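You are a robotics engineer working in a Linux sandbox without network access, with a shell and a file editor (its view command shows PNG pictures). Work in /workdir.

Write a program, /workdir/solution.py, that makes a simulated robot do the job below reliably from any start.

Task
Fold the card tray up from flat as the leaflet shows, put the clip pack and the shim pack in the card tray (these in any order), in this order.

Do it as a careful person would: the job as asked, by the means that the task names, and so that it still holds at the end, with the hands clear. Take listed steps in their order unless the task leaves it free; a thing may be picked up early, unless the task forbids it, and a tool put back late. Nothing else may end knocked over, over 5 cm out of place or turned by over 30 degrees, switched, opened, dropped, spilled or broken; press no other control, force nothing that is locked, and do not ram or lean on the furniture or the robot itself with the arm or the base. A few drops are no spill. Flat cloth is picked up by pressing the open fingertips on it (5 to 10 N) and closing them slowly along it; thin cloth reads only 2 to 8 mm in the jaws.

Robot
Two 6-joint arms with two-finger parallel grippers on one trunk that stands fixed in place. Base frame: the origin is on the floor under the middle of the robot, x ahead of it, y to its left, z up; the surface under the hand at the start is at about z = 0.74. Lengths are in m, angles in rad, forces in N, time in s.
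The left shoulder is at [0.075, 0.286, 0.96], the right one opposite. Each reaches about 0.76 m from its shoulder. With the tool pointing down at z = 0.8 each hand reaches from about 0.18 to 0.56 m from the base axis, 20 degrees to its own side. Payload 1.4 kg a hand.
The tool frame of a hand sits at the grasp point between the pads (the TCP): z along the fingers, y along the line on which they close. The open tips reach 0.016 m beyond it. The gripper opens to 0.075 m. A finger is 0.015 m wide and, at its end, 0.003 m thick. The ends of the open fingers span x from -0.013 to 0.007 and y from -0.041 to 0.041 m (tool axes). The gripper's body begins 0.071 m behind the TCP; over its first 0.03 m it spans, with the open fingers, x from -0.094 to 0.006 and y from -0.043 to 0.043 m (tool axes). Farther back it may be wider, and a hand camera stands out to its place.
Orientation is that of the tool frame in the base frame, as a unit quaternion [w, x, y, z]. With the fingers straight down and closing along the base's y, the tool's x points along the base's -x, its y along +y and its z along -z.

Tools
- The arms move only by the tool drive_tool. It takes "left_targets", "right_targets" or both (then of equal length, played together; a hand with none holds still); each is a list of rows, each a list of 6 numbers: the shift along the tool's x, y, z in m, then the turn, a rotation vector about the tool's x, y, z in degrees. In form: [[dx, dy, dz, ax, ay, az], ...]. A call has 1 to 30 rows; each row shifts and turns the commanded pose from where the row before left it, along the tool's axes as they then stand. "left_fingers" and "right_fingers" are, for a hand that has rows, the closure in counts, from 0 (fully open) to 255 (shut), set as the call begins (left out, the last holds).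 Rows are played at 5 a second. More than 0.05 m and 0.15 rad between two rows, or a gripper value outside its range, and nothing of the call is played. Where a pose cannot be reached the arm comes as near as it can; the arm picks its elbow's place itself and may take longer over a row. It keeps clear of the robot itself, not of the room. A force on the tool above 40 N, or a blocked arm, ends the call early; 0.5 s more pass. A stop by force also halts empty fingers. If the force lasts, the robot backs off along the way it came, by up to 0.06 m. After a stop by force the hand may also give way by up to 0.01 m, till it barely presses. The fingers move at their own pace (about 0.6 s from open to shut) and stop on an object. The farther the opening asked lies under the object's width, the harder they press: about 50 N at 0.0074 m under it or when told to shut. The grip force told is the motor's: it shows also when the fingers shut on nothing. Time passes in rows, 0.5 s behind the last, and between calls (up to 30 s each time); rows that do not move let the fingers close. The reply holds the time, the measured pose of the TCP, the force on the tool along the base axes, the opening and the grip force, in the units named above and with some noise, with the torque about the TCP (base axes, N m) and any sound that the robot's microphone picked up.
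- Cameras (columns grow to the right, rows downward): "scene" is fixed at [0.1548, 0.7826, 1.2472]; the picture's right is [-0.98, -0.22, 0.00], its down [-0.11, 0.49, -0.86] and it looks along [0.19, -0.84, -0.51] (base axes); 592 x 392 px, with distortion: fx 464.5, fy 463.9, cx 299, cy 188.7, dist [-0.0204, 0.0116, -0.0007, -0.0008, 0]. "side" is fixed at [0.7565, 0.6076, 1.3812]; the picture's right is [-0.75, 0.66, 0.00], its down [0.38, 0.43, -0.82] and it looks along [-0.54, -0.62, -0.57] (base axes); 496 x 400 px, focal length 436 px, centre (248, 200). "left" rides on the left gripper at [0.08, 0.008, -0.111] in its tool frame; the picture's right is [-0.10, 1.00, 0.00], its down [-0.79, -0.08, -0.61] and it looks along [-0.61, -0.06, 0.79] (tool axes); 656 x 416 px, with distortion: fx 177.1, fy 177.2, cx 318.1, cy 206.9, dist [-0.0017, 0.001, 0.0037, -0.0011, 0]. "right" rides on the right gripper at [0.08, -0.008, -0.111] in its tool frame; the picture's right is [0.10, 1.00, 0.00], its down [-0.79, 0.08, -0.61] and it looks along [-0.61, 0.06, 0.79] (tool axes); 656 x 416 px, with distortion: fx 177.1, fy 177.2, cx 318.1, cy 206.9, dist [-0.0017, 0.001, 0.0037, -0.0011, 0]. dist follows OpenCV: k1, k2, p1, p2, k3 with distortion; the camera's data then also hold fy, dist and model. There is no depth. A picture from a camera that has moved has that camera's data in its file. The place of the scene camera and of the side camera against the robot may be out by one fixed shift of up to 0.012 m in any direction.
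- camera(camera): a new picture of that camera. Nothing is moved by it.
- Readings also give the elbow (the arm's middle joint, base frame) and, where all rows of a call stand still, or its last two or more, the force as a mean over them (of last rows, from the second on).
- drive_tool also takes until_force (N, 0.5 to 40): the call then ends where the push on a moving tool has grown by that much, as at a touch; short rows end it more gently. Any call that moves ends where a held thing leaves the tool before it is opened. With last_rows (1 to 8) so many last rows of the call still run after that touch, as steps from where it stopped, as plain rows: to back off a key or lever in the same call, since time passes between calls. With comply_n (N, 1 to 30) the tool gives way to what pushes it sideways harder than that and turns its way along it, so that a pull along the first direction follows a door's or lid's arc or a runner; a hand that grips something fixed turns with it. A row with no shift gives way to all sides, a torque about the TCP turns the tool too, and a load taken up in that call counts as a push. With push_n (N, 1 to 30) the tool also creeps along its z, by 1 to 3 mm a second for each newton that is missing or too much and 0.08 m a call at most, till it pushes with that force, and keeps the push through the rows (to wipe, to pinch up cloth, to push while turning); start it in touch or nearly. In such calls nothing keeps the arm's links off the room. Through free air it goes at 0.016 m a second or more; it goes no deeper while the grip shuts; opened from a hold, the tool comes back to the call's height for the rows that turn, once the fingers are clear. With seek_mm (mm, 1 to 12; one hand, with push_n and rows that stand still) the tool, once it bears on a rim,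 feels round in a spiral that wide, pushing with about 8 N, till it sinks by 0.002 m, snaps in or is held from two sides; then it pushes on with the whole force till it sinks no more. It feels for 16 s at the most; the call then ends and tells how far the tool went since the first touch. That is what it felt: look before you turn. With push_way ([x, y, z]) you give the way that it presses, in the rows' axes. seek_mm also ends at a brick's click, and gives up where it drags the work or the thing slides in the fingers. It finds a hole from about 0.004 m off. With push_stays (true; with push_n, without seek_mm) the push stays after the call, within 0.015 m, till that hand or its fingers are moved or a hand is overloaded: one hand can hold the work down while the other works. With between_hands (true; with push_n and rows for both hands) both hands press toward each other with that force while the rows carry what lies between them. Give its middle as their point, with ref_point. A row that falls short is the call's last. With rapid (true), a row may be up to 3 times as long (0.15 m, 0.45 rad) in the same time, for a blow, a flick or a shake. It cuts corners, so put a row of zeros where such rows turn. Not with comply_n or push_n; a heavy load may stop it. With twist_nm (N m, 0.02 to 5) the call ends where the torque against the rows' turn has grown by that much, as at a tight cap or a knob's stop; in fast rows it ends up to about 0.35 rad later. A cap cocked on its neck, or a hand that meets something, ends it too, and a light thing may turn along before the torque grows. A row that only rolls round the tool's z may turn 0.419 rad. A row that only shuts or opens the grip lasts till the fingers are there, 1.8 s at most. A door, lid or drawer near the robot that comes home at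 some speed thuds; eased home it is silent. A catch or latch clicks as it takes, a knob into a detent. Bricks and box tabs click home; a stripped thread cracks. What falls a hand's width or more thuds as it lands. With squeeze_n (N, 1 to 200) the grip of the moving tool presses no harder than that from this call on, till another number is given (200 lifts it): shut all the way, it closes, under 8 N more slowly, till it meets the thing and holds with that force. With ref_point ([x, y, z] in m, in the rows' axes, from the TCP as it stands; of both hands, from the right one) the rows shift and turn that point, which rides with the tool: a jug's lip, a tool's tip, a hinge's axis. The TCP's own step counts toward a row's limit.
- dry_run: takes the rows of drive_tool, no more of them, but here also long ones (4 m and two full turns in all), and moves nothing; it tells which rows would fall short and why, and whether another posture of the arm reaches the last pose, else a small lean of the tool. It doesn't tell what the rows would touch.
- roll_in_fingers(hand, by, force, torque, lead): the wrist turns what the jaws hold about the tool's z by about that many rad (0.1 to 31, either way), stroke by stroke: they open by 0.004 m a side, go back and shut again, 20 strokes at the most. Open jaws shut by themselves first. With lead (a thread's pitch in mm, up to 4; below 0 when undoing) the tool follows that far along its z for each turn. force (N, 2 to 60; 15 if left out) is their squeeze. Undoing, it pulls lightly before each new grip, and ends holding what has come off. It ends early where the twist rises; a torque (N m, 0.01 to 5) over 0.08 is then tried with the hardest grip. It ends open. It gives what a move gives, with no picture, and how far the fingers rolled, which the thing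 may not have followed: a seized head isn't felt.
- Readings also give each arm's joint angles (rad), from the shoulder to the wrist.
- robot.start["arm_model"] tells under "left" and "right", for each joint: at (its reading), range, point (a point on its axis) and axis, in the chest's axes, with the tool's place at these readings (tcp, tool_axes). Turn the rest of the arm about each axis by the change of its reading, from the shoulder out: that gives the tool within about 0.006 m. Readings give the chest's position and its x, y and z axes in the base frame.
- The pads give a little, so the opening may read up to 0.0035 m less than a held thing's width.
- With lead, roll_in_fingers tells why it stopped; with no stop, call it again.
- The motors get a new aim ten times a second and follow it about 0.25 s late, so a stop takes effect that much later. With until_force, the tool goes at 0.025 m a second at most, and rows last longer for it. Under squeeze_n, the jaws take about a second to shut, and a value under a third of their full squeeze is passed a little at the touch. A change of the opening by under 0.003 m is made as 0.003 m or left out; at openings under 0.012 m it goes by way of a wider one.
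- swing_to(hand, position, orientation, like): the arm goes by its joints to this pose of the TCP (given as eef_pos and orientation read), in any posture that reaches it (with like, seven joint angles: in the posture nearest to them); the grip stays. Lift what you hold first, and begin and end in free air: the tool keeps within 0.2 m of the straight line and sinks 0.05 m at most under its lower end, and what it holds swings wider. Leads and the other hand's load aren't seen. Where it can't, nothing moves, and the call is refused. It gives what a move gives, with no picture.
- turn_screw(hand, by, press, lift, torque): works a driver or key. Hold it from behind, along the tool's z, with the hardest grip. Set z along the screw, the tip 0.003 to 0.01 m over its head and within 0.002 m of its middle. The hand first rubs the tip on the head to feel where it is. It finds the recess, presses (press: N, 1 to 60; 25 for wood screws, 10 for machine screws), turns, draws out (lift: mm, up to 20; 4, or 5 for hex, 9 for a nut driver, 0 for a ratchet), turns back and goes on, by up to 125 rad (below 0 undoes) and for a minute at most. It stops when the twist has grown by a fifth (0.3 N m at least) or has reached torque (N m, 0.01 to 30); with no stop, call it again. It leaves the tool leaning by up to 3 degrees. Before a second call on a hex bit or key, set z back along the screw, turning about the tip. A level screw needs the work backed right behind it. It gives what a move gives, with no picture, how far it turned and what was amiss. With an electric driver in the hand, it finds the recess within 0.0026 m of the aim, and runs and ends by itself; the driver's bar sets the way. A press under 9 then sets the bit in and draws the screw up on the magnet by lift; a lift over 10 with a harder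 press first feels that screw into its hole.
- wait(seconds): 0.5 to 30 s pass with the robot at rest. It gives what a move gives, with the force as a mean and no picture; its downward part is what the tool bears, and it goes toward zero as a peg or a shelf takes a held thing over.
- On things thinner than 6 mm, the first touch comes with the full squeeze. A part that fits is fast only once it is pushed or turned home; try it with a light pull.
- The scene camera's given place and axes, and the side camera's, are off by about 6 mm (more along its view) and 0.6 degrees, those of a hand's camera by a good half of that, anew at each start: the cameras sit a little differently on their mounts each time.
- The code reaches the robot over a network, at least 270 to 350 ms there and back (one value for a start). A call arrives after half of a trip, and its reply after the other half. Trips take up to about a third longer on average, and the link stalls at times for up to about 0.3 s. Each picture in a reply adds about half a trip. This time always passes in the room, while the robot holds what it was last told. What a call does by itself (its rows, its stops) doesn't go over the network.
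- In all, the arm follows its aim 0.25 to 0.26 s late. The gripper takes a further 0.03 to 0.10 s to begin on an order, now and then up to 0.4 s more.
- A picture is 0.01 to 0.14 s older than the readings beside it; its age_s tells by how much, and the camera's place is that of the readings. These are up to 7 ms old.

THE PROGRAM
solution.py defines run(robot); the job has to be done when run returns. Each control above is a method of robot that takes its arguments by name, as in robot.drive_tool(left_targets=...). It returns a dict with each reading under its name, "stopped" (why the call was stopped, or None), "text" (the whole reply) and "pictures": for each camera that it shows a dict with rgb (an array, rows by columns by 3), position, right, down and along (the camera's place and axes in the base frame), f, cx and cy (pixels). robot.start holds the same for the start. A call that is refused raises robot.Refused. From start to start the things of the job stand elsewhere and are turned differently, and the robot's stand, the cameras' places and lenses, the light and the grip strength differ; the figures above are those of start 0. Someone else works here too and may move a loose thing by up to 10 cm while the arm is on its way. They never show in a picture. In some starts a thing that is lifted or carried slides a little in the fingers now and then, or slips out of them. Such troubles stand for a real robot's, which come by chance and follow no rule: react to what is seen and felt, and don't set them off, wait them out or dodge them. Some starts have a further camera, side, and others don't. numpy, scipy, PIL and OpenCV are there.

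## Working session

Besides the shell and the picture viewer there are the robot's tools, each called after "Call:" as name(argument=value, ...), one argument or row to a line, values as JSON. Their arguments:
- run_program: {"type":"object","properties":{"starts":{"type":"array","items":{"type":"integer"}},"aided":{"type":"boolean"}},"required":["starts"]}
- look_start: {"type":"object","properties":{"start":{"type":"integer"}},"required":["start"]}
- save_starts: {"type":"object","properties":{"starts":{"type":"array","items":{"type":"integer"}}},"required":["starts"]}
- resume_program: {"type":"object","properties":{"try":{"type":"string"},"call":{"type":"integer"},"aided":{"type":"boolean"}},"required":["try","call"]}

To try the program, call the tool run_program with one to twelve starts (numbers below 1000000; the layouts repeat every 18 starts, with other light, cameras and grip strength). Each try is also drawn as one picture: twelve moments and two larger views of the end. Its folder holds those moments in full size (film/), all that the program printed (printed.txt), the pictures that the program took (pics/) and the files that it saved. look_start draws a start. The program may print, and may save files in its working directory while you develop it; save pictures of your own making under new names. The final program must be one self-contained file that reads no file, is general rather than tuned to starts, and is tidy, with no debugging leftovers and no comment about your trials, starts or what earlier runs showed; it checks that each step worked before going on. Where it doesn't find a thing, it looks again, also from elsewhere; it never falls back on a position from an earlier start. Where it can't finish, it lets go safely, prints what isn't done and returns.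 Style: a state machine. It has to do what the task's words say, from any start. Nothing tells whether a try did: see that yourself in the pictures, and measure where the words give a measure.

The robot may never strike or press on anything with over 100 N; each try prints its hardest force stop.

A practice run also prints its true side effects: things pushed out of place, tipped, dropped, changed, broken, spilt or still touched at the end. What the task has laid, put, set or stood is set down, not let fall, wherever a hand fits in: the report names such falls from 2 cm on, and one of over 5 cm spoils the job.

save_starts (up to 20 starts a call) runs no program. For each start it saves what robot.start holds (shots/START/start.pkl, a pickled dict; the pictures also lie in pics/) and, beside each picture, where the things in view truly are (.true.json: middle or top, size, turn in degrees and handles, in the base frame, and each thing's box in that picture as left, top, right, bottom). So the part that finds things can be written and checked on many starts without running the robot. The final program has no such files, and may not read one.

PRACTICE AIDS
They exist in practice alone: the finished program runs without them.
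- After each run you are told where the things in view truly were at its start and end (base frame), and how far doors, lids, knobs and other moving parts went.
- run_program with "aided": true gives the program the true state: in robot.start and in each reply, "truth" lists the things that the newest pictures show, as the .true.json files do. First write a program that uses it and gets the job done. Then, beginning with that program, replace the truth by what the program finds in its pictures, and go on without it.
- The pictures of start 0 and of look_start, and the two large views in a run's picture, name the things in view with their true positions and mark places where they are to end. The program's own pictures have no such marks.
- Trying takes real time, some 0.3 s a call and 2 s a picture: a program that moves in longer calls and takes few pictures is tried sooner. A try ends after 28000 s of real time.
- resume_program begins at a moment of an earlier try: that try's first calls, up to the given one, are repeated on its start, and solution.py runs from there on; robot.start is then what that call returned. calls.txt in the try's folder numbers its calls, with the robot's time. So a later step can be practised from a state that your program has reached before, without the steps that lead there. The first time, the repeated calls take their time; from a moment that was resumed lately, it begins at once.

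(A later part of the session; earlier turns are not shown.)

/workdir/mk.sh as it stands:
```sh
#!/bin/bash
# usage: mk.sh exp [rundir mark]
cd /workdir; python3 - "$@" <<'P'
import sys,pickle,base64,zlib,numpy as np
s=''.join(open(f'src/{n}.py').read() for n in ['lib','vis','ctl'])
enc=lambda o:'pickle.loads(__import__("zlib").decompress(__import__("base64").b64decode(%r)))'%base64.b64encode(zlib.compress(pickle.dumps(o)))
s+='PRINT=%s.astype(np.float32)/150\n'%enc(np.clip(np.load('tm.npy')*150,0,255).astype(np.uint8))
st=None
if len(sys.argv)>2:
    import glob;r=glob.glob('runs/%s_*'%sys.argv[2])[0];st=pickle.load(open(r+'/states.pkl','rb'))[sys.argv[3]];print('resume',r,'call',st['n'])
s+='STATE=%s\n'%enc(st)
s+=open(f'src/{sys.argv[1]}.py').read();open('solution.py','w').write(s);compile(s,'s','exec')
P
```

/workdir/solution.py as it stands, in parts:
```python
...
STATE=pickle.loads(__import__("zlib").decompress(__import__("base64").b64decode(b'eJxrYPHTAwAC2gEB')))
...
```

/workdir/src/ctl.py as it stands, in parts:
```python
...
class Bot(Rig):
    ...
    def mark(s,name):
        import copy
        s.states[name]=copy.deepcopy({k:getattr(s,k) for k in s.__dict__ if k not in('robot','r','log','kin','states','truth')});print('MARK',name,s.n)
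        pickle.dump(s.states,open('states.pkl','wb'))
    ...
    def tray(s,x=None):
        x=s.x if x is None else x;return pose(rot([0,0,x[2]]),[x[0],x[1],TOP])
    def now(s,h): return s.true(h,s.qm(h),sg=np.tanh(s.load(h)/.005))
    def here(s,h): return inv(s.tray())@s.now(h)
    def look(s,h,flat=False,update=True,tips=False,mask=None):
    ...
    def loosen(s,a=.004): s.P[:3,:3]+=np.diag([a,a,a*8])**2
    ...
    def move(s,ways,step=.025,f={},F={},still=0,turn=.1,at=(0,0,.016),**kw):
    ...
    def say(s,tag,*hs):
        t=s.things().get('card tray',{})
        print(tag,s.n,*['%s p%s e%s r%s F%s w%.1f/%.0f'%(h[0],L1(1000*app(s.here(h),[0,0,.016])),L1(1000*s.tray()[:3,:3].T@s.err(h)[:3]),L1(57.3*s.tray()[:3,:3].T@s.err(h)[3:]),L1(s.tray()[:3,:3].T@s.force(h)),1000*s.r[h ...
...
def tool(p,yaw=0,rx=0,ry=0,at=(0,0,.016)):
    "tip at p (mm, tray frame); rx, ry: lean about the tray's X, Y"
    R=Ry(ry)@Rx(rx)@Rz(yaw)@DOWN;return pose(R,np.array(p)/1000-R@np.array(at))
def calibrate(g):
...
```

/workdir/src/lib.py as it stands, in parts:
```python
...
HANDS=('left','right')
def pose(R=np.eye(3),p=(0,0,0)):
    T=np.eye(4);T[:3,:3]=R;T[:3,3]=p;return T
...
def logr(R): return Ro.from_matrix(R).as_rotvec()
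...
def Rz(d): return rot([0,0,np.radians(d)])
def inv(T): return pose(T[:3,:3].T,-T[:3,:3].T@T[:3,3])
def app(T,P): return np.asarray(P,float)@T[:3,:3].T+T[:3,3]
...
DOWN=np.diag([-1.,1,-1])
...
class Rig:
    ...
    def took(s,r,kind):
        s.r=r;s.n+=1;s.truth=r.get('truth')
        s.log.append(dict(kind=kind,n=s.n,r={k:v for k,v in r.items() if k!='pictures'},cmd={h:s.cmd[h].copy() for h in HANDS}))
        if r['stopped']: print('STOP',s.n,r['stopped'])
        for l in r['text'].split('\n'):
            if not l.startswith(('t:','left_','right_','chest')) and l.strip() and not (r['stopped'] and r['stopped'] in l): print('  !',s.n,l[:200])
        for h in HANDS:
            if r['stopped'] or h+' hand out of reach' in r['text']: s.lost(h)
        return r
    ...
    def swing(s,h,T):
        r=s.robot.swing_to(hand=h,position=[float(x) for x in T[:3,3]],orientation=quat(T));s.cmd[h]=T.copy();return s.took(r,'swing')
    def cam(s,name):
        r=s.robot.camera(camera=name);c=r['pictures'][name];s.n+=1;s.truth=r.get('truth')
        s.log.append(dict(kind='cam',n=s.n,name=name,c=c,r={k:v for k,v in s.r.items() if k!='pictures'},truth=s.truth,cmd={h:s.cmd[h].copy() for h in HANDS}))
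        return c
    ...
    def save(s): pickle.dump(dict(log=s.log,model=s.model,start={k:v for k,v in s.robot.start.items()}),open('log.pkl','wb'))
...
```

Call:
run_program(
  starts=[0],
  aided=true,
)

```text
start 0: the program ran to its end; ended at 55 s after 28 calls; force stops 0; side effects: none; picture: runs/010_start0/film.png
truly, at the start (base frame, m): card tray middle [0.337, -0.027, 0.741], turned 101.0 degrees; clip pack middle [0.322, 0.342, 0.753], turned 62.0 degrees; card tray inside top [0.333, -0.028, 0.743], turned 101.0 degrees; shim pack middle [0.411, -0.395, 0.751], turned 164.0 degrees; card tray right back ear middle [0.217, 0.088, 0.741], turned to 0.0 degrees (shut 90.0, open 0.0); card tray right outer wall middle [0.311, 0.11, 0.741], turned to 0.0 degrees (shut 90.0, open 0.0); card tray right wall top middle [0.305, 0.145, 0.741], turned to 0.0 degrees (shut 90.0, open 0.0); card tray right inner wall middle [0.299, 0.178, 0.741], turned to 0.0 degrees (shut 90.0, open 0.0); card tray back wall middle [0.24, -0.045, 0.741], turned to 0.0 degrees (shut 90.0, open 0.0); card tray right front ear middle [0.408, 0.123, 0.741], turned to 0.0 degrees (shut 90.0, open 0.0); card tray front wall middle [0.434, -0.009, 0.741], turned to 0.0 degrees (shut 90.0, open 0.0); card tray left back ear middle [0.266, -0.177, 0.741], turned to 0.0 degrees (shut 90.0, open 0.0); card tray left outer wall middle [0.363, -0.165, 0.741], turned to 0.0 degrees (shut 90.0, open 0.0); card tray left inner wall middle [0.375, -0.233, 0.741], turned to 0.0 degrees (shut 90.0, open 0.0); card tray left wall top middle [0.369, -0.199, 0.741], turned to 0.0 degrees (shut 90.0, open 0.0); card tray left front ear middle [0.457, -0.142, 0.741],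 turned to 0.0 degrees (shut 90.0, open 0.0)
truly, at the end (base frame, m): card tray middle [0.337, -0.027, 0.741], turned 101.0 degrees; clip pack middle [0.322, 0.342, 0.753], turned 62.0 degrees; card tray inside top [0.333, -0.028, 0.743], turned 101.0 degrees; shim pack middle [0.411, -0.395, 0.751], turned 164.0 degrees; card tray back wall middle [0.24, -0.045, 0.741], turned to 0.0 degrees (shut 90.0, open 0.0); card tray right back ear middle [0.217, 0.088, 0.741], turned to 0.0 degrees (shut 90.0, open 0.0); card tray right outer wall middle [0.311, 0.11, 0.741], turned to 0.0 degrees (shut 90.0, open 0.0); card tray right wall top middle [0.305, 0.145, 0.741], turned to 0.0 degrees (shut 90.0, open 0.0); card tray left back ear middle [0.266, -0.177, 0.741], turned to 0.0 degrees (shut 90.0, open 0.0); card tray right inner wall middle [0.299, 0.178, 0.741], turned to 0.0 degrees (shut 90.0, open 0.0); card tray front wall middle [0.434, -0.009, 0.741], turned to 0.0 degrees (shut 90.0, open 0.0); card tray left inner wall middle [0.375, -0.233, 0.741], turned to 0.0 degrees (shut 90.0, open 0.0); card tray right front ear middle [0.408, 0.123, 0.741], turned to 0.0 degrees (shut 90.0, open 0.0); card tray left outer wall middle [0.363, -0.165, 0.741], turned to 0.0 degrees (shut 90.0, open 0.0); card tray left wall top middle [0.369, -0.199, 0.741], turned to 0.0 degrees (shut 90.0, open 0.0); card tray left front ear middle [0.457, -0.142, 0.741], turned to 0.0 degrees (shut 90.0, open 0.0)
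truly, parts that move: card tray right back ear turns from 90 (shut) to 0 (open) degrees: 0 at the start, 0 to 0 on the way, 0 at the end; card tray right outer wall turns from 90 (shut) to 0 (open) degrees: 0 at the start, 0 to 0 on the way, 0 at the end; card tray right wall top turns from 90 (shut) to 0 (open) degrees: 0 at the start, 0 to 0 on the way, 0 at the end; card tray right inner wall turns from 90 (shut) to 0 (open) degrees: 0 at the start, 0 to 0 on the way, 0 at the end; card tray back wall turns from 90 (shut) to 0 (open) degrees: 0 at the start, 0 to 0 on the way, 0 at the end; card tray right front ear turns from 90 (shut) to 0 (open) degrees: 0 at the start, 0 to 0 on the way, 0 at the end; card tray front wall turns from 90 (shut) to 0 (open) degrees: 0 at the start, 0 to 0 on the way, 0 at the end; card tray left back ear turns from 90 (shut) to 0 (open) degrees: 0 at the start, 0 to 0 on the way, 0 at the end
nts allow a turn about the tool's z of: [1.92, -2.269]
look right 14 cc 0.93 tip moves [-8.1 -9.3 -5.2] [ 1.6 -2.2  0.1]
cal 14 r p(19.2 -38.6 82.8) e(-9.6 -7.1 -7.0) r(-1.4 2.8 0.3) F(-3.7 -3.1 -0.4) w75.1/0 |  (337, -27, 741, 101, 0)
  ! 15 right joints allow a turn about the tool's z of: [2.967, -1.222]
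look right 16 cc 0.84 tip moves [ 0.2  0.5 -0.9] [ 0.4  0.  -0.5]
cal 16 r p(-1.5 -22.5 37.2) e(-0.9 -2.2 -2.7) r(-0.8 0.7 -0.7) F(2.4 1.7 0.0) w75.1/0 |  (337, -27, 741, 101, 0)
  ! 17 right joints allow a turn about the tool's z of: [0.873, -1.571]
look right 18 cc 0.73 tip moves [ 3.6  1.2 -0.2] [ 0.6 -0.3 -0.7]
cal 18 r p(-33.9 -62.5 25.3) e(-5.0 -4.2 -4.4) r(-0.9 2.3 1.0) F(2.9 2.2 -2.2) w75.1/0 |  (337, -27, 741, 101, 0)
  ! 19 right joints allow a turn about the tool's z of: [1.571, -2.618]
look right 20 cc 0.96 tip moves [-5.5  1.8  2.7] [ 0.3 -0.5  0.3]
cal 20 r p(45.7 -41.5 31.1) e(-5.9 -4.5 1.1) r(-1.1 0.1 0.3) F(-6.3 -0.5 1.1) w75.1/0 |  (337, -27, 741, 101, 0)
  ! 21 right joints allow a turn about the tool's z of: [2.269, -1.92]
look right 22 cc 0.90 tip moves [ 0.7 -4.1  0.7] [ 0.7 -0.1 -0.1]
cal 22 r p(19.0 4.9 46.7) e(-0.6 -3.3 -3.2) r(-0.6 0.9 -0.6) F(4.5 1.5 -1.6) w75.1/0 |  (337, -27, 741, 101, 0)
  ! 23 right joints allow a turn about the tool's z of: [2.443, -1.745]
{'left': array([ 0.0022,  0.0011, -0.0037, -0.0056,  0.0002,  0.0097]), 'right': array([-0.0043,  0.002 ,  0.004 ,  0.0077, -0.0004, -0.0125])}
MARK cal 23
  ! 24 left hand out of reach, approached as far as the arm can: row 15 (row 15: the arm would meet the robot's body; short by 0.022 m and 0.017 rad)
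  ! 24 left joints allow a turn about the tool's z of: [0.0, -2.443]
  ! 25 left joints allow a turn about the tool's z of: [0.0, -0.524]
  ! 26 left joints allow a turn about the tool's z of: [0.0, -2.443]
  ! 27 left hand out of reach, approached as far as the arm can: row 1 (row 1: the arm would meet the robot's body; short by 0.005 m and 0.017 rad)
  ! 27 left joints allow a turn about the tool's z of: [0.0, -2.443]
over 27 l p(-92.8 44.7 -0.7) e(0.6 -0.3 -4.8) r(0.2 -0.2 -0.3) F(2.5 -3.1 -1.5) w75.1/0 |  (337, -27, 741, 101, 0)
  ! 28 left hand out of reach, approached as far as the arm can: row 1 (row 1: the arm would meet the robot's body; short by 0.017 m and 0.052 rad)
  ! 28 left joints allow a turn about the tool's z of: [0.0, -2.443]
down 28 l p(-92.9 44.7 -0.6) e(0.6 -0.3 2.3) r(0.2 -0.2 -0.3) F(0.5 -2.2 -0.6) w75.1/0 |  (337, -27, 741, 101, 0)
MARK down 28
```

```bash
cd /workdir; sed -i "s/if not l.startswith(('t:','left_','right_','chest')) and/if not l.startswith(('t:','left_','right_','chest')) and 'joints allow' not in l and/" src/lib.py
cat > src/d1.py <<'P'
def run(robot):
    g=Bot(robot,STATE)
    g.swing('right',pose(Rz(20)@DOWN,[.3,-.45,.92]));g.swing('left',pose(Rz(-40)@DOWN,[.4,.1,.85]))
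    out=[]
    def row(h,T):
        D=inv(g.cmd[h])@T;return [float(x) for x in np.r_[D[:3,3],np.degrees(logr(D[:3,:3]))]]
    for yaw in(0,-45,-90,-135,45):
        for y in(0,.1,.2):
            for z in(.76,.82):
                A=pose(Rz(yaw)@DOWN,[.4,y,z]);rows=[row('left',A)]+[[float(x) for x in np.r_[A[:3,:3].T@[-.01,0,0],0,0,0]]]*29
                r=robot.dry_run(left_targets=rows);print(yaw,y,z,r['text'][:260].replace('\n',' | '))
    print({k:v for k,v in r.items() if k!='pictures'})
P
./mk.sh d1
```

```text
(no output)
```

Call:
run_program(
  starts=[0],
)

```text
start 0: the program ran to its end; ended at 13 s after 32 calls; force stops 0; side effects: none; picture: runs/011_start0/film.png
truly, at the start (base frame, m): card tray middle [0.337, -0.027, 0.741], turned 101.0 degrees; clip pack middle [0.322, 0.342, 0.753], turned 62.0 degrees; card tray inside top [0.333, -0.028, 0.743], turned 101.0 degrees; shim pack middle [0.411, -0.395, 0.751], turned 164.0 degrees; card tray right back ear middle [0.217, 0.088, 0.741], turned to 0.0 degrees (shut 90.0, open 0.0); card tray right outer wall middle [0.311, 0.11, 0.741], turned to 0.0 degrees (shut 90.0, open 0.0); card tray right wall top middle [0.305, 0.145, 0.741], turned to 0.0 degrees (shut 90.0, open 0.0); card tray right inner wall middle [0.299, 0.178, 0.741], turned to 0.0 degrees (shut 90.0, open 0.0); card tray back wall middle [0.24, -0.045, 0.741], turned to 0.0 degrees (shut 90.0, open 0.0); card tray right front ear middle [0.408, 0.123, 0.741], turned to 0.0 degrees (shut 90.0, open 0.0); card tray front wall middle [0.434, -0.009, 0.741], turned to 0.0 degrees (shut 90.0, open 0.0); card tray left back ear middle [0.266, -0.177, 0.741], turned to 0.0 degrees (shut 90.0, open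 0.0); card tray left outer wall middle [0.363, -0.165, 0.741], turned to 0.0 degrees (shut 90.0, open 0.0); card tray left inner wall middle [0.375, -0.233, 0.741], turned to 0.0 degrees (shut 90.0, open 0.0); card tray left wall top middle [0.369, -0.199, 0.741], turned to 0.0 degrees (shut 90.0, open 0.0); card tray left front ear middle [0.457, -0.142, 0.741], turned to 0.0 degrees (shut 90.0, open 0.0)
truly, at the end (base frame, m): card tray middle [0.337, -0.027, 0.741], turned 101.0 degrees; clip pack middle [0.322, 0.342, 0.753], turned 62.0 degrees; card tray inside top [0.333, -0.028, 0.743], turned 101.0 degrees; shim pack middle [0.411, -0.395, 0.751], turned 164.0 degrees; card tray right front ear middle [0.408, 0.123, 0.741], turned to 0.0 degrees (shut 90.0, open 0.0); card tray right outer wall middle [0.311, 0.11, 0.741], turned to 0.0 degrees (shut 90.0, open 0.0); card tray right wall top middle [0.305, 0.145, 0.741], turned to 0.0 degrees (shut 90.0, open 0.0); card tray right inner wall middle [0.299, 0.178, 0.741], turned to 0.0 degrees (shut 90.0, open 0.0); card tray front wall middle [0.434, -0.009, 0.741], turned to 0.0 degrees (shut 90.0, open 0.0); card tray right back ear middle [0.217, 0.088, 0.741], turned to 0.0 degrees (shut 90.0, open 0.0); card tray back wall middle [0.24, -0.045, 0.741], turned to 0.0 degrees (shut 90.0, open 0.0); card tray left front ear middle [0.457, -0.142, 0.741], turned to 0.0 degrees (shut 90.0, open 0.0); card tray left inner wall middle [0.375, -0.233, 0.741], turned to 0.0 degrees (shut 90.0, open 0.0); card tray left outer wall middle [0.363, -0.165, 0.741], turned to 0.0 degrees (shut 90.0, open 0.0); leaflet middle [0.685, -0.013, 0.873], turned -90.0 degrees; card tray left wall top middle [0.369,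 -0.199, 0.741], turned to 0.0 degrees (shut 90.0, open 0.0)
truly, parts that move: card tray right back ear turns from 90 (shut) to 0 (open) degrees: 0 at the start, 0 to 0 on the way, 0 at the end; card tray right outer wall turns from 90 (shut) to 0 (open) degrees: 0 at the start, 0 to 0 on the way, 0 at the end; card tray right wall top turns from 90 (shut) to 0 (open) degrees: 0 at the start, 0 to 0 on the way, 0 at the end; card tray right inner wall turns from 90 (shut) to 0 (open) degrees: 0 at the start, 0 to 0 on the way, 0 at the end; card tray back wall turns from 90 (shut) to 0 (open) degrees: 0 at the start, 0 to 0 on the way, 0 at the end; card tray right front ear turns from 90 (shut) to 0 (open) degrees: 0 at the start, 0 to 0 on the way, 0 at the end; card tray front wall turns from 90 (shut) to 0 (open) degrees: 0 at the start, 0 to 0 on the way, 0 at the end; card tray left back ear turns from 90 (shut) to 0 (open) degrees: 0 at the start, 0 to 0 on the way, 0 at the end
30 (row 14: the arm would meet the robot's body; short by 0.005 m and 0.0 rad; no clear posture reaches the last pose from here)
-135 0.1 0.82 left hand would fall short: row 17, 18, 19, 20, 21, 22, 23, 24, 25, 26, 27, 28, 29, 30 (row 17: the arm would meet the robot's body; short by 0.005 m and 0.0 rad; no clear posture reaches the last pose from here)
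-135 0.2 0.76 left hand would fall short: row 14, 15, 16, 17, 18, 19, 20, 21, 22, 23, 24, 25, 26, 27, 28, 29, 30 (row 14: the arm would meet the robot's body; short by 0.005 m and 0.0 rad; no clear posture reaches the last pose from here)
-135 0.2 0.82 left hand would fall short: row 17, 18, 19, 20, 21, 22, 23, 24, 25, 26, 27, 28, 29, 30 (row 17: the arm would meet the robot's body; short by 0.005 m and 0.0 rad; no clear posture reaches the last pose from here)
45 0 0.76 left hand would fall short: row 21, 22, 23, 24, 25, 26, 27, 28, 29, 30 (row 21: the arm would meet the robot's body; short by 0.013 m and 0.0 rad; no clear posture reaches the last pose from here)
45 0 0.82 left hand would fall short: row 21, 22, 23, 24, 25, 26, 27, 28, 29, 30 (row 21: the arm would meet the robot's body; short by 0.009 m and 0.0 rad; no clear posture reaches the last pose from here)
45 0.1 0.76 left hand would fall short: row 21, 22, 23, 24, 25, 26, 27, 28, 29, 30 (row 21: the arm would meet the robot's body; short by 0.013 m and 0.0 rad; no clear posture reaches the last pose from here)
45 0.1 0.82 left hand would fall short: row 21, 22, 23, 24, 25, 26, 27, 28, 29, 30 (row 21: the arm would meet the robot's body; short by 0.009 m and 0.0 rad; no clear posture reaches the last pose from here)
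45 0.2 0.76 left hand would fall short: row 21, 22, 23, 24, 25, 26, 27, 28, 29, 30 (row 21: the arm would meet the robot's body; short by 0.013 m and 0.0 rad; no clear posture reaches the last pose from here)
45 0.2 0.82 left hand would fall short: row 21, 22, 23, 24, 25, 26, 27, 28, 29, 30 (row 21: the arm would meet the robot's body; short by 0.009 m and 0.0 rad; no clear posture reaches the last pose from here)
{'stopped': None, 'text': "left hand would fall short: row 21, 22, 23, 24, 25, 26, 27, 28, 29, 30 (row 21: the arm would meet the robot's body; short by 0.009 m and 0.0 rad; no clear posture reaches the last pose from here)", 'left hand would fall short': "row 21, 22, 23, 24, 25, 26, 27, 28, 29, 30 (row 21: the arm would meet the robot's body; short by 0.009 m and 0.0 rad; no clear posture reaches the last pose from here)"}
```

```bash
cd /workdir; python3 - <<'P'
import re
for l in open('runs/011_start0/printed.txt'):
    m=re.match(r'(\S+) (\S+) (\S+) .*?\(row (\d+): ([^;]*); short by (\S+)',l)
    if m: print(m[1],m[2],m[3],'x limit %.3f'%(.4-.01*(int(m[4])-1)+float(m[6])),m[5])
P
```

```text
0 0 0.76 x limit 0.171 the arm would meet the robot's body
0 0 0.82 x limit 0.171 the arm would meet the robot's body
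0 0.1 0.76 x limit 0.171 the arm would meet the robot's body
0 0.1 0.82 x limit 0.171 the arm would meet the robot's body
0 0.2 0.76 x limit 0.191 the arm would meet the robot's body
0 0.2 0.82 x limit 0.171 the arm would meet the robot's body
-45 0 0.76 x limit 0.214 the arm would meet the robot's body
-45 0 0.82 x limit 0.209 the arm would meet the robot's body
-45 0.1 0.76 x limit 0.214 the arm would meet the robot's body
-45 0.1 0.82 x limit 0.209 the arm would meet the robot's body
-45 0.2 0.76 x limit 0.214 the arm would meet the robot's body
-45 0.2 0.82 x limit 0.209 the arm would meet the robot's body
-90 0 0.76 x limit 0.228 the arm would meet the robot's body
-90 0 0.82 x limit 0.220 the arm would meet the robot's body
-90 0.1 0.76 x limit 0.228 the arm would meet the robot's body
-90 0.1 0.82 x limit 0.220 the arm would meet the robot's body
-90 0.2 0.76 x limit 0.228 the arm would meet the robot's body
-90 0.2 0.82 x limit 0.220 the arm would meet the robot's body
-135 0 0.76 x limit 0.275 the arm would meet the robot's body
-135 0 0.82 x limit 0.245 the arm would meet the robot's body
-135 0.1 0.76 x limit 0.275 the arm would meet the robot's body
-135 0.1 0.82 x limit 0.245 the arm would meet the robot's body
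-135 0.2 0.76 x limit 0.275 the arm would meet the robot's body
-135 0.2 0.82 x limit 0.245 the arm would meet the robot's body
45 0 0.76 x limit 0.213 the arm would meet the robot's body
45 0 0.82 x limit 0.209 the arm would meet the robot's body
45 0.1 0.76 x limit 0.213 the arm would meet the robot's body
45 0.1 0.82 x limit 0.209 the arm would meet the robot's body
45 0.2 0.76 x limit 0.213 the arm would meet the robot's body
45 0.2 0.82 x limit 0.209 the arm would meet the robot's body
{'stopped': None, 'text': x limit 0.209 the arm would meet the robot's body
```

```bash
cd /workdir; cat >> src/ctl.py <<'P'
SG={'left':1,'right':-1}
def drag(g,x,y,yaw):
    both=lambda f:{h:f(SG[h]) for h in HANDS}
    g.move(both(lambda s:[tool((0,s*130,60),-s*45),tool((0,s*130,8),-s*45)]),f=both(lambda s:0))
    g.move(both(lambda s:tool((0,s*130,-1),-s*45)),F=both(lambda s:(0,0,-5)),step=.003);g.say('press','left','right')
    A=g.tray();a={h:g.here(h) for h in HANDS};D=inv(A)@pose(Rz(yaw),[x,y,TOP]);d=D[:2,3]/np.linalg.norm(D[:2,3])
    g.move(both(lambda s:D@tool((0,s*130,-1),-s*45)),F=both(lambda s:(*d*1.5,-5)),step=.01);g.say('dragged','left','right')
    g.move(both(lambda s:D@tool((0,s*130,-1),-s*45)),F=both(lambda s:(0,0,-5)),still=1)
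    p=[app(g.now(h),[0,0,.016]) for h in HANDS];p0=[app(A@a[h],[0,0,.016]) for h in HANDS]
    ang=lambda p:np.arctan2(*(p[0]-p[1])[1::-1]);g.x[2]+=ang(p)-ang(p0);g.x[:2]+=(np.mean(p,0)-np.mean(p0,0))[:2];g.loosen(.01)
    g.move(both(lambda s:[tool((0,s*130,10),-s*45),tool((0,s*130,60),-s*45,0,0)]),F=both(lambda s:(0,0,0)),step=.015)
    for h in HANDS: g.look(h,flat=True)
    print(g.x[:3])
P
cat > src/e3.py <<'P'
def run(robot):
    g=Bot(robot,STATE)
    try:
        calibrate(g);drag(g,.40,0,0);g.mark('cal')
        at=(0,.0375,.016)
        g.move({'right':tool((0,-250,100),20),'left':[tool((-56,45,40),-90,0,-3,at),tool((-56,45,6),-90,0,-3,at)]},f={'left':0});g.say('over','left')
        g.move({'left':tool((-56,45,-1),-90,0,-3,at)},F={'left':(0,0,-20)},at=at,step=.002);g.say('down','left')
        g.mark('down')
        g.move({'left':tool((-56,45,-1),-90,0,-3,at)},f={'left':255},squeeze_n=12,still=3);g.say('pinch','left')
        for a in(5,12,20,28,35,42):
            g.move({'left':tool((-56,45,-1),-90,0,a,at)},F={'left':(0,0,-20)},at=at,turn=.03,f={'left':255},squeeze_n=12+a/10);g.say('lift%d'%a,'left')
        g.cam('right')
        g.move({'left':tool((-56,45,-1),-90,0,a,at)},f={'left':0},still=3);g.say('open','left')
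        g.move({'left':tool((-56,45,40),-90,0,a,at)},F={'left':(0,0,0)},step=.01);g.say('up','left')
    finally: g.save()
P
./mk.sh e3
```

```text
(no output)
```

Call:
run_program(
  starts=[16],
  aided=true,
)

```text
start 16: the program ran to its end; ended at 80 s after 42 calls; force stops 1, the hardest at 40 N; side effects: ct tray is still touched; picture: runs/012_start16/film.png
truly, at the start (base frame, m): card tray middle [0.491, -0.005, 0.741], turned -88.0 degrees; clip pack middle [0.378, 0.345, 0.753], turned -70.0 degrees; card tray inside top [0.495, -0.005, 0.743], turned -88.0 degrees; shim pack middle [0.518, -0.352, 0.751], turned 29.0 degrees; card tray right front ear middle [0.398, -0.142, 0.741], turned to 0.0 degrees (shut 90.0, open 0.0); card tray front wall middle [0.393, -0.007, 0.741], turned to 0.0 degrees (shut 90.0, open 0.0); card tray left front ear middle [0.391, 0.127, 0.741], turned to 0.0 degrees (shut 90.0, open 0.0); card tray right outer wall middle [0.495, -0.145, 0.741], turned to 0.0 degrees (shut 90.0, open 0.0); card tray right wall top middle [0.496, -0.18, 0.741], turned to 0.0 degrees (shut 90.0, open 0.0); card tray right inner wall middle [0.497, -0.214, 0.741], turned to 0.0 degrees (shut 90.0, open 0.0); card tray left outer wall middle [0.487, 0.135, 0.741], turned to 0.0 degrees (shut 90.0, open 0.0); card tray left wall top middle [0.486, 0.17, 0.741], turned to 0.0 degrees (shut 90.0, open 0.0); card tray left inner wall middle [0.485, 0.204, 0.741], turned to 0.0 degrees (shut 90.0, open 0.0); card tray right back ear middle [0.591, -0.137, 0.741], turned to 0.0 degrees (shut 90.0, open 0.0); card tray back wall middle [0.589, -0.002, 0.741], turned to 0.0 degrees (shut 90.0, open 0.0); card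 tray left back ear middle [0.584, 0.133, 0.741], turned to 0.0 degrees (shut 90.0, open 0.0)
truly, at the end (base frame, m): card tray middle [0.476, -0.011, 0.741], turned -93.0 degrees; clip pack middle [0.378, 0.345, 0.753], turned -70.0 degrees; card tray inside top [0.48, -0.011, 0.743], turned -93.0 degrees; shim pack middle [0.518, -0.352, 0.751], turned 29.0 degrees; card tray left outer wall middle [0.484, 0.129, 0.742], turned to 0.0 degrees (shut 90.0, open 0.0); card tray right outer wall middle [0.468, -0.151, 0.742], turned to 0.1 degrees (shut 90.0, open 0.0); card tray left front ear middle [0.388, 0.129, 0.742], turned to 0.0 degrees (shut 90.0, open 0.0); card tray left wall top middle [0.486, 0.163, 0.742], turned to 0.0 degrees (shut 90.0, open 0.0); card tray back wall middle [0.574, -0.017, 0.742], turned to 0.0 degrees (shut 90.0, open 0.0); card tray right back ear middle [0.565, -0.151, 0.742], turned to 0.1 degrees (shut 90.0, open 0.0); card tray right wall top middle [0.466, -0.186, 0.742], turned to 0.0 degrees (shut 90.0, open 0.0); card tray front wall middle [0.378, -0.006, 0.742], turned to 0.0 degrees (shut 90.0, open 0.0); card tray left inner wall middle [0.488, 0.198, 0.742], turned to 0.0 degrees (shut 90.0, open 0.0); card tray right front ear middle [0.372, -0.14, 0.742], turned to 0.0 degrees (shut 90.0, open 0.0); card tray right inner wall middle [0.464, -0.22, 0.742], turned to 0.0 degrees (shut 90.0, open 0.0); card tray left back ear middle [0.581, 0.118, 0.742], turned to 0.0 degrees (shut 90.0, open 0.0)
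truly, parts that move: card tray right front ear turns from 90 (shut) to 0 (open) degrees: 0 at the start, 0 to 0 on the way, 0 at the end; card tray front wall turns from 90 (shut) to 0 (open) degrees: 0 at the start, 0 to 0 on the way, 0 at the end; card tray left front ear turns from 90 (shut) to 0 (open) degrees: 0 at the start, 0 to 0 on the way, 0 at the end; card tray right outer wall turns from 90 (shut) to 0 (open) degrees: 0 at the start, 0 to 0.1 on the way, 0.1 at the end; card tray right wall top turns from 90 (shut) to 0 (open) degrees: 0 at the start, 0 to 0 on the way, 0 at the end; card tray right inner wall turns from 90 (shut) to 0 (open) degrees: 0 at the start, 0 to 0 on the way, 0 at the end; card tray left outer wall turns from 90 (shut) to 0 (open) degrees: 0 at the start, 0 to 0 on the way, 0 at the end; card tray left wall top turns from 90 (shut) to 0 (open) degrees: 0 at the start, 0 to 0 on the way, 0 at the end
.0998 [ 0.65  1.53  0.06  1.51  1.4  -1.08]
  ! 37 left hand out of reach, approached as far as the arm can: row 1 (row 1: the arm would meet the other arm; short by 0.029 m and 0.14 rad)
  ! 37 stops so far: 7, the hardest at 40 N
lift28 37 l p(-38.9 105.3 37.5) e(42.4 60.5 22.8) r(10.2 -27.1 44.5) F(3.1 1.7 0.9) w0.0/0 |  (476, -11, 741, -93, 0)
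UNREACH left 0.1069 [ 0.64  1.52  0.06  1.51  1.39 -1.09]
UNREACH left 0.1132 [ 0.64  1.52  0.06  1.51  1.38 -1.09]
UNREACH left 0.1189 [ 0.63  1.53  0.06  1.51  1.37 -1.1 ]
UNREACH left 0.1243 [ 0.63  1.53  0.06  1.51  1.37 -1.11]
UNREACH left 0.1295 [ 0.63  1.53  0.06  1.51  1.36 -1.12]
  ! 38 left hand out of reach, approached as far as the arm can: row 1 (row 1: the arm would meet the other arm; short by 0.022 m and 0.14 rad)
  ! 38 stops so far: 7, the hardest at 40 N
lift35 38 l p(-39.0 105.3 37.5) e(38.3 60.5 19.9) r(13.0 -33.7 44.0) F(3.0 0.5 0.4) w0.0/0 |  (476, -11, 741, -93, 0)
UNREACH left 0.1344 [ 0.62  1.53  0.06  1.51  1.35 -1.13]
UNREACH left 0.1391 [ 0.62  1.53  0.06  1.51  1.34 -1.13]
UNREACH left 0.1438 [ 0.62  1.53  0.06  1.51  1.33 -1.14]
UNREACH left 0.1484 [ 0.61  1.53  0.06  1.51  1.33 -1.15]
UNREACH left 0.153 [ 0.61  1.53  0.06  1.51  1.32 -1.16]
  ! 39 left hand out of reach, approached as far as the arm can: row 1 (row 1: the arm would meet the other arm; short by 0.02 m and 0.122 rad)
  ! 39 stops so far: 7, the hardest at 40 N
lift42 39 l p(-39.0 105.3 37.5) e(33.9 60.5 17.5) r(15.7 -40.3 43.4) F(3.5 1.3 0.3) w0.0/0 |  (476, -11, 741, -93, 0)
UNREACH left 0.153 [ 0.61  1.53  0.06  1.51  1.32 -1.16]
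  ! 41 left hand out of reach, approached as far as the arm can: row 1 (row 1: the arm would meet the other arm; short by 0.02 m and 0.122 rad)
  ! 41 stops so far: 7, the hardest at 40 N
open 41 l p(-39.0 105.3 37.5) e(33.9 60.5 17.5) r(15.7 -40.3 43.4) F(4.4 -0.4 0.5) w74.6/0 |  (476, -11, 741, -93, 0)
UNREACH left 0.1574 [ 0.61  1.51  0.06  1.51  1.32 -1.16]
UNREACH left 0.1618 [ 0.61  1.49  0.06  1.51  1.32 -1.16]
UNREACH left 0.1662 [ 0.61  1.48  0.06  1.51  1.32 -1.16]
UNREACH left 0.1705 [ 0.6   1.46  0.06  1.51  1.32 -1.16]
UNREACH left 0.1749 [ 0.6   1.44  0.06  1.51  1.32 -1.15]
  ! 42 left hand out of reach, approached as far as the arm can: row 1 (row 1: the arm would meet the other arm; short by 0.017 m and 0.122 rad)
  ! 42 stops so far: 7, the hardest at 40 N
up 42 l p(-39.1 105.3 37.5) e(33.8 60.5 -23.5) r(15.7 -40.3 43.4) F(3.5 1.5 -0.4) w74.6/0 |  (476, -11, 741, -93, 0)
```

```bash
cd /workdir; cut -c1-230 runs/012*/printed.txt
```

```text
UNREACH left 0.0032 [0.57 1.28 0.32 1.33 1.72 0.24]
look left 3 cc 0.05 tip moves [-24.7 -41.7  20.3] [ 1.1 17.5 -3.1]
cal 3 l p(34.5 25.4 89.1) e(4.1 -4.2 -1.1) r(-1.2 -1.5 -0.2) F(-1.3 0.8 0.6) w75.0/0 |  (491, -5, 741, -88, 0)
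look left 5 cc 0.84 tip moves [ -5.4 -16.9 -25. ] [ 4.3  0.8 -3.8]
cal 5 l p(-14.2 10.9 1.1) e(-4.0 -5.6 -39.0) r(-3.0 1.0 1.4) F(2.5 -1.9 -2.2) w75.0/0 |  (491, -5, 741, -88, 0)
look left 7 cc 0.81 tip moves [10.1  2.8 -5.2] [ 0.9 -0.2  0.6]
cal 7 l p(-30.5 65.4 18.0) e(-8.1 -4.0 -11.7) r(0.1 2.8 3.3) F(4.3 -3.7 -2.3) w75.0/0 |  (491, -5, 741, -88, 0)
UNREACH left 0.0555 [0.44 1.37 0.27 1.38 1.51 0.24]
UNREACH left 0.0107 [0.42 1.28 0.46 1.28 1.48 0.31]
UNREACH left 0.0146 [0.4  1.29 0.46 1.28 1.44 0.38]
UNREACH left 0.0178 [0.39 1.29 0.46 1.28 1.4  0.46]
UNREACH left 0.0202 [0.37 1.3  0.46 1.27 1.36 0.53]
look left 9 cc 0.96 tip moves [-1.5  8.6 11.1] [ 1.2  2.8 -1.3]
cal 9 l p(30.2 57.6 30.0) e(-16.8 11.2 -0.0) r(-0.6 -3.2 -1.2) F(1.8 -0.4 0.6) w75.0/0 |  (491, -5, 741, -88, 0)
UNREACH left 0.0243 [0.39 1.31 0.46 1.28 1.37 0.47]
UNREACH left 0.0201 [0.4  1.31 0.46 1.26 1.37 0.39]
UNREACH left 0.0159 [0.42 1.3  0.46 1.24 1.37 0.32]
UNREACH left 0.0115 [0.43 1.29 0.46 1.22 1.36 0.25]
UNREACH left 0.012 [0.45 1.48 0.06 1.4  1.36 0.17]
UNREACH left 0.0056 [0.46 1.55 0.06 1.46 1.35 0.1 ]
look left 11 cc -0.04 tip moves [ -7.4  16.4 -10.7] [ -2.  -12.   -1.4]
cal 11 l p(13.5 -9.7 42.5) e(-6.2 0.2 -7.4) r(0.4 1.1 0.2) F(-0.7 0.3 -1.0) w75.0/0 |  (491, -5, 741, -88, 0)
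look right 14 cc -0.05 tip moves [-18.9  34.3   4.4] [ 12.7 -13.6   5.7]
cal 14 r p(40.5 -19.6 90.6) e(9.8 9.8 0.3) r(1.9 -2.8 0.4) F(-2.4 -1.0 0.1) w75.0/0 |  (491, -5, 741, -88, 0)
look right 16 cc 0.29 tip moves [ 15.4   2.2 -10.7] [ 3.1 -5.7 -6. ]
cal 16 r p(-3.0 -21.6 33.0) e(-2.8 -1.5 -6.9) r(-0.5 1.1 -1.1) F(6.9 4.3 -1.5) w75.0/0 |  (491, -5, 741, -88, 0)
look right 18 cc 0.53 tip moves [ 17.1 -19.8 -12.6] [ 1.1 -7.1 -6.5]
cal 18 r p(-37.0 -58.7 26.8) e(-6.5 1.1 -3.0) r(0.0 1.9 1.2) F(3.8 2.5 -0.8) w75.0/0 |  (491, -5, 741, -88, 0)
UNREACH right 0.006 [0.42 1.6  0.06 1.51 1.48 0.23]
UNREACH right 0.015 [0.4  1.53 0.06 1.43 1.44 0.3 ]
UNREACH right 0.0216 [0.38 1.53 0.06 1.44 1.4  0.37]
UNREACH right 0.0274 [0.36 1.54 0.06 1.44 1.36 0.44]
UNREACH right 0.0323 [0.35 1.54 0.06 1.44 1.32 0.51]
look right 20 cc 0.01 tip moves [ 11.1  -3.6 -10.7] [  2.9 -17.2   1.2]
cal 20 r p(33.6 -49.8 45.0) e(-17.3 -9.9 14.9) r(0.6 -3.6 0.4) F(-6.7 -2.1 5.7) w74.9/0 |  (477, -10, 742, -93, 0)
UNREACH right 0.0267 [0.36 1.54 0.06 1.42 1.32 0.43]
UNREACH right 0.021 [0.38 1.53 0.06 1.4  1.32 0.36]
UNREACH right 0.0152 [0.39 1.52 0.06 1.38 1.32 0.29]
UNREACH right 0.0079 [0.41 1.52 0.06 1.36 1.31 0.22]
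UNREACH right 0.0925 [0.43 1.62 0.06 1.47 1.3  0.07]
UNREACH right 0.322 [ 0.45  2.03  0.06  1.51  1.29 -0.  ]
UNREACH right 0.3257 [ 0.46  2.03  0.06  1.51  1.28 -0.08]
UNREACH right 0.3294 [ 0.47  2.03  0.06  1.51  1.27 -0.15]
UNREACH right 0.3329 [ 0.49  2.03  0.06  1.51  1.25 -0.23]
STOP 21 stopped in row 9 (right hand): the force on the tool passed its limit at 40 N (the readings are from after the stop); the commanded pose is now the measured one
  ! 21 stops so far: 1, the hardest at 40 N
look right 22 cc 0.80 tip moves [ 16.8 -20.9 -12.4] [-1.  -3.3 -8.1]
cal 22 r p(14.6 -51.6 3.8) e(-12.0 -59.8 -45.3) r(-9.0 22.1 -15.5) F(6.6 2.5 1.1) w75.0/0 |  (477, -10, 741, -93, 0)
UNREACH right 0.3407 [ 0.56  2.03  0.06  1.51  1.43 -0.08]
UNREACH right 0.3311 [ 0.55  2.03  0.06  1.51  1.46 -0.05]
UNREACH right 0.3254 [ 0.55  2.03  0.06  1.51  1.49 -0.02]
UNREACH right 0.3239 [0.53 2.03 0.06 1.51 1.52 0.01]
UNREACH right 0.3264 [0.52 2.03 0.06 1.51 1.55 0.04]
UNREACH right 0.3329 [0.5  2.03 0.06 1.51 1.57 0.07]
UNREACH right 0.3431 [0.48 2.03 0.06 1.51 1.6  0.09]
UNREACH right 0.3565 [0.45 2.03 0.06 1.51 1.62 0.11]
UNREACH right 0.3724 [0.42 2.03 0.06 1.51 1.65 0.12]
UNREACH right 0.3903 [0.37 2.03 0.06 1.51 1.67 0.12]
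STOP 23 stopped in row 6 (right hand): the arm was blocked (hand on something outside); the commanded pose is now the measured one
  ! 23 stops so far: 2, the hardest at 40 N
{'left': array([-0.0093, -0.004 ,  0.0212,  0.0104, -0.0011, -0.0197]), 'right': array([ 0.0044, -0.0014,  0.0103, -0.0059,  0.    ,  0.0116])}
UNREACH left 0.0075 [ 0.42  1.25  0.43  1.51  1.61 -0.41]
UNREACH right 0.3742 [0.39 2.03 0.06 1.51 1.67 0.1 ]
UNREACH right 0.3595 [0.4  2.03 0.06 1.51 1.67 0.07]
UNREACH right 0.3457 [0.42 2.03 0.06 1.51 1.67 0.04]
UNREACH right 0.333 [0.43 2.03 0.06 1.51 1.67 0.01]
UNREACH right 0.3216 [ 0.44  2.03  0.06  1.51  1.67 -0.02]
UNREACH right 0.3117 [ 0.45  2.03  0.06  1.51  1.67 -0.05]
UNREACH right 0.3033 [ 0.45  2.03  0.06  1.51  1.67 -0.09]
UNREACH right 0.2968 [ 0.46  2.03  0.06  1.51  1.67 -0.12]
UNREACH right 0.2921 [ 0.47  2.03  0.06  1.51  1.67 -0.16]
UNREACH right 0.2894 [ 0.47  2.03  0.06  1.51  1.67 -0.19]
UNREACH right 0.2888 [ 0.48  2.03  0.06  1.51  1.66 -0.23]
UNREACH right 0.2742 [ 0.47  2.03  0.06  1.51  1.66 -0.24]
UNREACH right 0.2599 [ 0.47  2.03  0.06  1.51  1.66 -0.24]
UNREACH right 0.2461 [ 0.47  2.03  0.06  1.51  1.66 -0.24]
STOP 24 stopped in row 5 (right hand): the arm was blocked (hand on something outside); the commanded pose is now the measured one
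  ! 24 stops so far: 3, the hardest at 40 N
UNREACH right 0.2443 [ 0.47  2.03  0.06  1.51  1.66 -0.24]
UNREACH right 0.2426 [ 0.47  2.03  0.06  1.51  1.66 -0.24]
UNREACH right 0.2408 [ 0.46  2.03  0.06  1.51  1.66 -0.24]
UNREACH right 0.2391 [ 0.46  2.03  0.06  1.51  1.66 -0.24]
STOP 25 stopped in row 5 (right hand): the arm was blocked (hand on something outside); the commanded pose is now the measured one
  ! 25 stops so far: 4, the hardest at 40 N
press 25 l p(-72.7 190.1 46.0) e(-71.5 59.7 46.9) r(1.8 4.0 7.6) F(1.7 -1.4 -0.8) w75.0/0 r p(-7.8 -64.0 -15.4) e(-6.0 65.5 -14.5) r(1.9 6.6 -2.4) F(-4.8 -3.0 0.1) w75.0/0 |  (476, -11, 741, -93, 0)
UNREACH right 0.2355 [ 0.48  2.03  0.06  1.51  1.66 -0.23]
UNREACH right 0.2321 [ 0.49  2.03  0.06  1.51  1.66 -0.22]
UNREACH right 0.229 [ 0.51  2.03  0.06  1.51  1.66 -0.2 ]
UNREACH right 0.2262 [ 0.52  2.03  0.06  1.51  1.67 -0.19]
UNREACH right 0.2236 [ 0.54  2.03  0.06  1.51  1.67 -0.18]
UNREACH right 0.2214 [ 0.55  2.03  0.06  1.51  1.67 -0.16]
UNREACH right 0.2194 [ 0.57  2.03  0.06  1.51  1.67 -0.14]
UNREACH right 0.2177 [ 0.59  2.03  0.06  1.51  1.67 -0.13]
UNREACH right 0.2163 [ 0.6   2.03  0.06  1.51  1.67 -0.11]
STOP 26 stopped in row 5 (right hand): the arm was blocked (hand on something outside); the commanded pose is now the measured one
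  ! 26 stops so far: 5, the hardest at 40 N
dragged 26 l p(-10.9 134.0 8.5) e(78.0 -9.7 9.5) r(-1.1 -1.2 2.3) F(-3.0 1.4 -1.3) w75.0/0 r p(-3.5 -62.3 -15.9) e(85.2 53.8 -15.0) r(-0.4 4.1 -2.0) F(-3.5 -0.8 0.6) w75.0/0 |  (476, -11, 741, -93, 0)
UNREACH right 0.2163 [ 0.6   2.03  0.06  1.51  1.67 -0.11]
STOP 27 stopped in row 5 (right hand): the arm was blocked (hand on something outside); the commanded pose is now the measured one
  ! 27 stops so far: 6, the hardest at 40 N
UNREACH right 0.2196 [ 0.58  2.03  0.06  1.51  1.67 -0.16]
UNREACH right 0.2233 [ 0.55  2.03  0.06  1.51  1.67 -0.21]
UNREACH right 0.2275 [ 0.52  2.03  0.06  1.51  1.66 -0.25]
UNREACH right 0.2321 [ 0.5   2.03  0.06  1.51  1.66 -0.3 ]
UNREACH right 0.2373 [ 0.47  2.03  0.06  1.51  1.66 -0.34]
UNREACH right 0.2429 [ 0.45  2.03  0.06  1.51  1.66 -0.38]
UNREACH right 0.2489 [ 0.43  2.03  0.06  1.51  1.66 -0.42]
UNREACH right 0.2589 [ 0.43  2.03  0.06  1.51  1.66 -0.42]
UNREACH right 0.2691 [ 0.43  2.03  0.06  1.51  1.66 -0.42]
UNREACH right 0.2795 [ 0.43  2.03  0.06  1.51  1.66 -0.42]
UNREACH right 0.29 [ 0.44  2.03  0.06  1.51  1.66 -0.41]
STOP 28 stopped in row 4 (right hand): the arm was blocked (hand on something outside); the commanded pose is now the measured one
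  ! 28 left hand out of reach, approached as far as the arm can: row 3 (row 3: the arm would meet the other arm; short by 0.007 m and 0.017 rad)
  ! 28 stops so far: 7, the hardest at 40 N
look left 29 cc 0.78 tip moves [-26.  -26.    7.1] [  0.6  -0.4 -13.5]
look right 30 cc 0.66 tip moves [ -7.1 -10.2  -0.4] [-0.7  0.5  4.4]
[ 0.4724 -0.0143 -0.0995]
MARK cal 30
UNREACH right 0.2913 [ 0.39  2.03  0.06  1.51  1.65 -0.37]
UNREACH right 0.2931 [ 0.36  2.03  0.06  1.51  1.65 -0.3 ]
UNREACH right 0.2953 [ 0.34  2.03  0.06  1.51  1.65 -0.23]
UNREACH right 0.2981 [ 0.31  2.03  0.06  1.51  1.65 -0.16]
UNREACH right 0.3014 [ 0.28  2.03  0.06  1.51  1.66 -0.1 ]
UNREACH right 0.3051 [ 0.25  2.03  0.06  1.51  1.66 -0.04]
UNREACH right 0.3093 [0.21 2.03 0.06 1.51 1.66 0.03]
  ! 31 left hand out of reach, approached as far as the arm can: row 2 (row 2: the arm would meet the other arm; short by 0.016 m and 0.017 rad)
  ! 31 right hand out of reach, approached as far as the arm can: row 2 (row 2: the arm would meet the other arm; short by 0.026 m and 0.052 rad)
  ! 31 stops so far: 7, the hardest at 40 N
over 31 l p(-18.5 98.0 62.4) e(74.5 53.6 58.3) r(-5.4 -0.3 52.2) F(-5.5 2.8 0.5) w75.0/0 |  (476, -11, 741, -93, 0)
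  ! 32 left hand out of reach, approached as far as the arm can: row 2 (row 2: the arm would meet the other arm; short by 0.014 m and 0.105 rad)
  ! 32 the left forearm leant on something, up to 6 N
  ! 32 stops so far: 7, the hardest at 40 N
down 32 l p(-39.4 105.1 37.7) e(54.7 60.2 40.7) r(-2.0 2.2 45.9) F(7.0 -0.1 0.5) w75.0/0 |  (476, -11, 741, -93, 0)
MARK down 32
  ! 33 left hand out of reach, approached as far as the arm can: row 1 (row 1: the arm would meet the other arm; short by 0.026 m and 0.14 rad)
  ! 33 stops so far: 7, the hardest at 40 N
pinch 33 l p(-38.9 105.3 37.6) e(55.1 60.5 40.6) r(-2.0 2.3 45.1) F(3.7 0.6 0.6) w57.1/0 |  (476, -11, 741, -93, 0)
  ! 34 left hand out of reach, approached as far as the arm can: row 1 (row 1: the arm would meet the other arm; short by 0.024 m and 0.14 rad)
  ! 34 stops so far: 7, the hardest at 40 N
lift5 34 l p(-38.9 105.3 37.6) e(52.8 60.5 35.4) r(1.1 -5.3 45.2) F(3.8 0.6 0.6) w42.0/0 |  (476, -11, 741, -93, 0)
  ! 35 left hand out of reach, approached as far as the arm can: row 1 (row 1: the arm would meet the other arm; short by 0.023 m and 0.14 rad)
  ! 35 stops so far: 7, the hardest at 40 N
lift12 35 l p(-38.9 105.3 37.6) e(50.2 60.5 31.2) r(3.9 -12.0 45.1) F(3.3 0.8 0.5) w24.1/0 |  (476, -11, 741, -93, 0)
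UNREACH left 0.0085 [ 0.69  1.24  0.67  1.51  1.48 -1.05]
UNREACH left 0.0399 [ 0.68  1.31  0.53  1.51  1.47 -1.05]
UNREACH left 0.0974 [ 0.67  1.29  0.53  1.51  1.46 -1.05]
  ! 36 left hand out of reach, approached as far as the arm can: row 1 (row 1: the arm would meet the other arm; short by 0.019 m and 0.122 rad)
  ! 36 stops so far: 7, the hardest at 40 N
lift20 36 l p(-38.9 105.3 37.6) e(46.6 60.5 26.8) r(7.0 -19.5 44.8) F(3.1 0.7 0.2) w0.0/0 |  (476, -11, 741, -93, 0)
UNREACH left 0.0932 [ 0.67  1.59  0.06  1.51  1.45 -1.07]
UNREACH left 0.0641 [ 0.66  1.53  0.06  1.51  1.43 -1.05]
UNREACH left 0.0777 [ 0.66  1.53  0.06  1.51  1.42 -1.06]
UNREACH left 0.0901 [ 0.65  1.53  0.06  1.51  1.41 -1.07]
UNREACH left 0.0998 [ 0.65  1.53  0.06  1.51  1.4  -1.08]
  ! 37 left hand out of reach, approached as far as the arm can: row 1 (row 1: the arm would meet the other arm; short by 0.029 m and 0.14 rad)
  ! 37 stops so far: 7, the hardest at 40 N
lift28 37 l p(-38.9 105.3 37.5) e(42.4 60.5 22.8) r(10.2 -27.1 44.5) F(3.1 1.7 0.9) w0.0/0 |  (476, -11, 741, -93, 0)
UNREACH left 0.1069 [ 0.64  1.52  0.06  1.51  1.39 -1.09]
UNREACH left 0.1132 [ 0.64  1.52  0.06  1.51  1.38 -1.09]
UNREACH left 0.1189 [ 0.63  1.53  0.06  1.51  1.37 -1.1 ]
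UNREACH left 0.1243 [ 0.63  1.53  0.06  1.51  1.37 -1.11]
UNREACH left 0.1295 [ 0.63  1.53  0.06  1.51  1.36 -1.12]
  ! 38 left hand out of reach, approached as far as the arm can: row 1 (row 1: the arm would meet the other arm; short by 0.022 m and 0.14 rad)
  ! 38 stops so far: 7, the hardest at 40 N
lift35 38 l p(-39.0 105.3 37.5) e(38.3 60.5 19.9) r(13.0 -33.7 44.0) F(3.0 0.5 0.4) w0.0/0 |  (476, -11, 741, -93, 0)
UNREACH left 0.1344 [ 0.62  1.53  0.06  1.51  1.35 -1.13]
UNREACH left 0.1391 [ 0.62  1.53  0.06  1.51  1.34 -1.13]
UNREACH left 0.1438 [ 0.62  1.53  0.06  1.51  1.33 -1.14]
UNREACH left 0.1484 [ 0.61  1.53  0.06  1.51  1.33 -1.15]
UNREACH left 0.153 [ 0.61  1.53  0.06  1.51  1.32 -1.16]
  ! 39 left hand out of reach, approached as far as the arm can: row 1 (row 1: the arm would meet the other arm; short by 0.02 m and 0.122 rad)
  ! 39 stops so far: 7, the hardest at 40 N
lift42 39 l p(-39.0 105.3 37.5) e(33.9 60.5 17.5) r(15.7 -40.3 43.4) F(3.5 1.3 0.3) w0.0/0 |  (476, -11, 741, -93, 0)
UNREACH left 0.153 [ 0.61  1.53  0.06  1.51  1.32 -1.16]
  ! 41 left hand out of reach, approached as far as the arm can: row 1 (row 1: the arm would meet the other arm; short by 0.02 m and 0.122 rad)
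  ! 41 stops so far: 7, the hardest at 40 N
open 41 l p(-39.0 105.3 37.5) e(33.9 60.5 17.5) r(15.7 -40.3 43.4) F(4.4 -0.4 0.5) w74.6/0 |  (476, -11, 741, -93, 0)
UNREACH left 0.1574 [ 0.61  1.51  0.06  1.51  1.32 -1.16]
UNREACH left 0.1618 [ 0.61  1.49  0.06  1.51  1.32 -1.16]
UNREACH left 0.1662 [ 0.61  1.48  0.06  1.51  1.32 -1.16]
UNREACH left 0.1705 [ 0.6   1.46  0.06  1.51  1.32 -1.16]
UNREACH left 0.1749 [ 0.6   1.44  0.06  1.51  1.32 -1.15]
  ! 42 left hand out of reach, approached as far as the arm can: row 1 (row 1: the arm would meet the other arm; short by 0.017 m and 0.122 rad)
  ! 42 stops so far: 7, the hardest at 40 N
up 42 l p(-39.1 105.3 37.5) e(33.8 60.5 -23.5) r(15.7 -40.3 43.4) F(3.5 1.5 -0.4) w74.6/0 |  (476, -11, 741, -93, 0)
```

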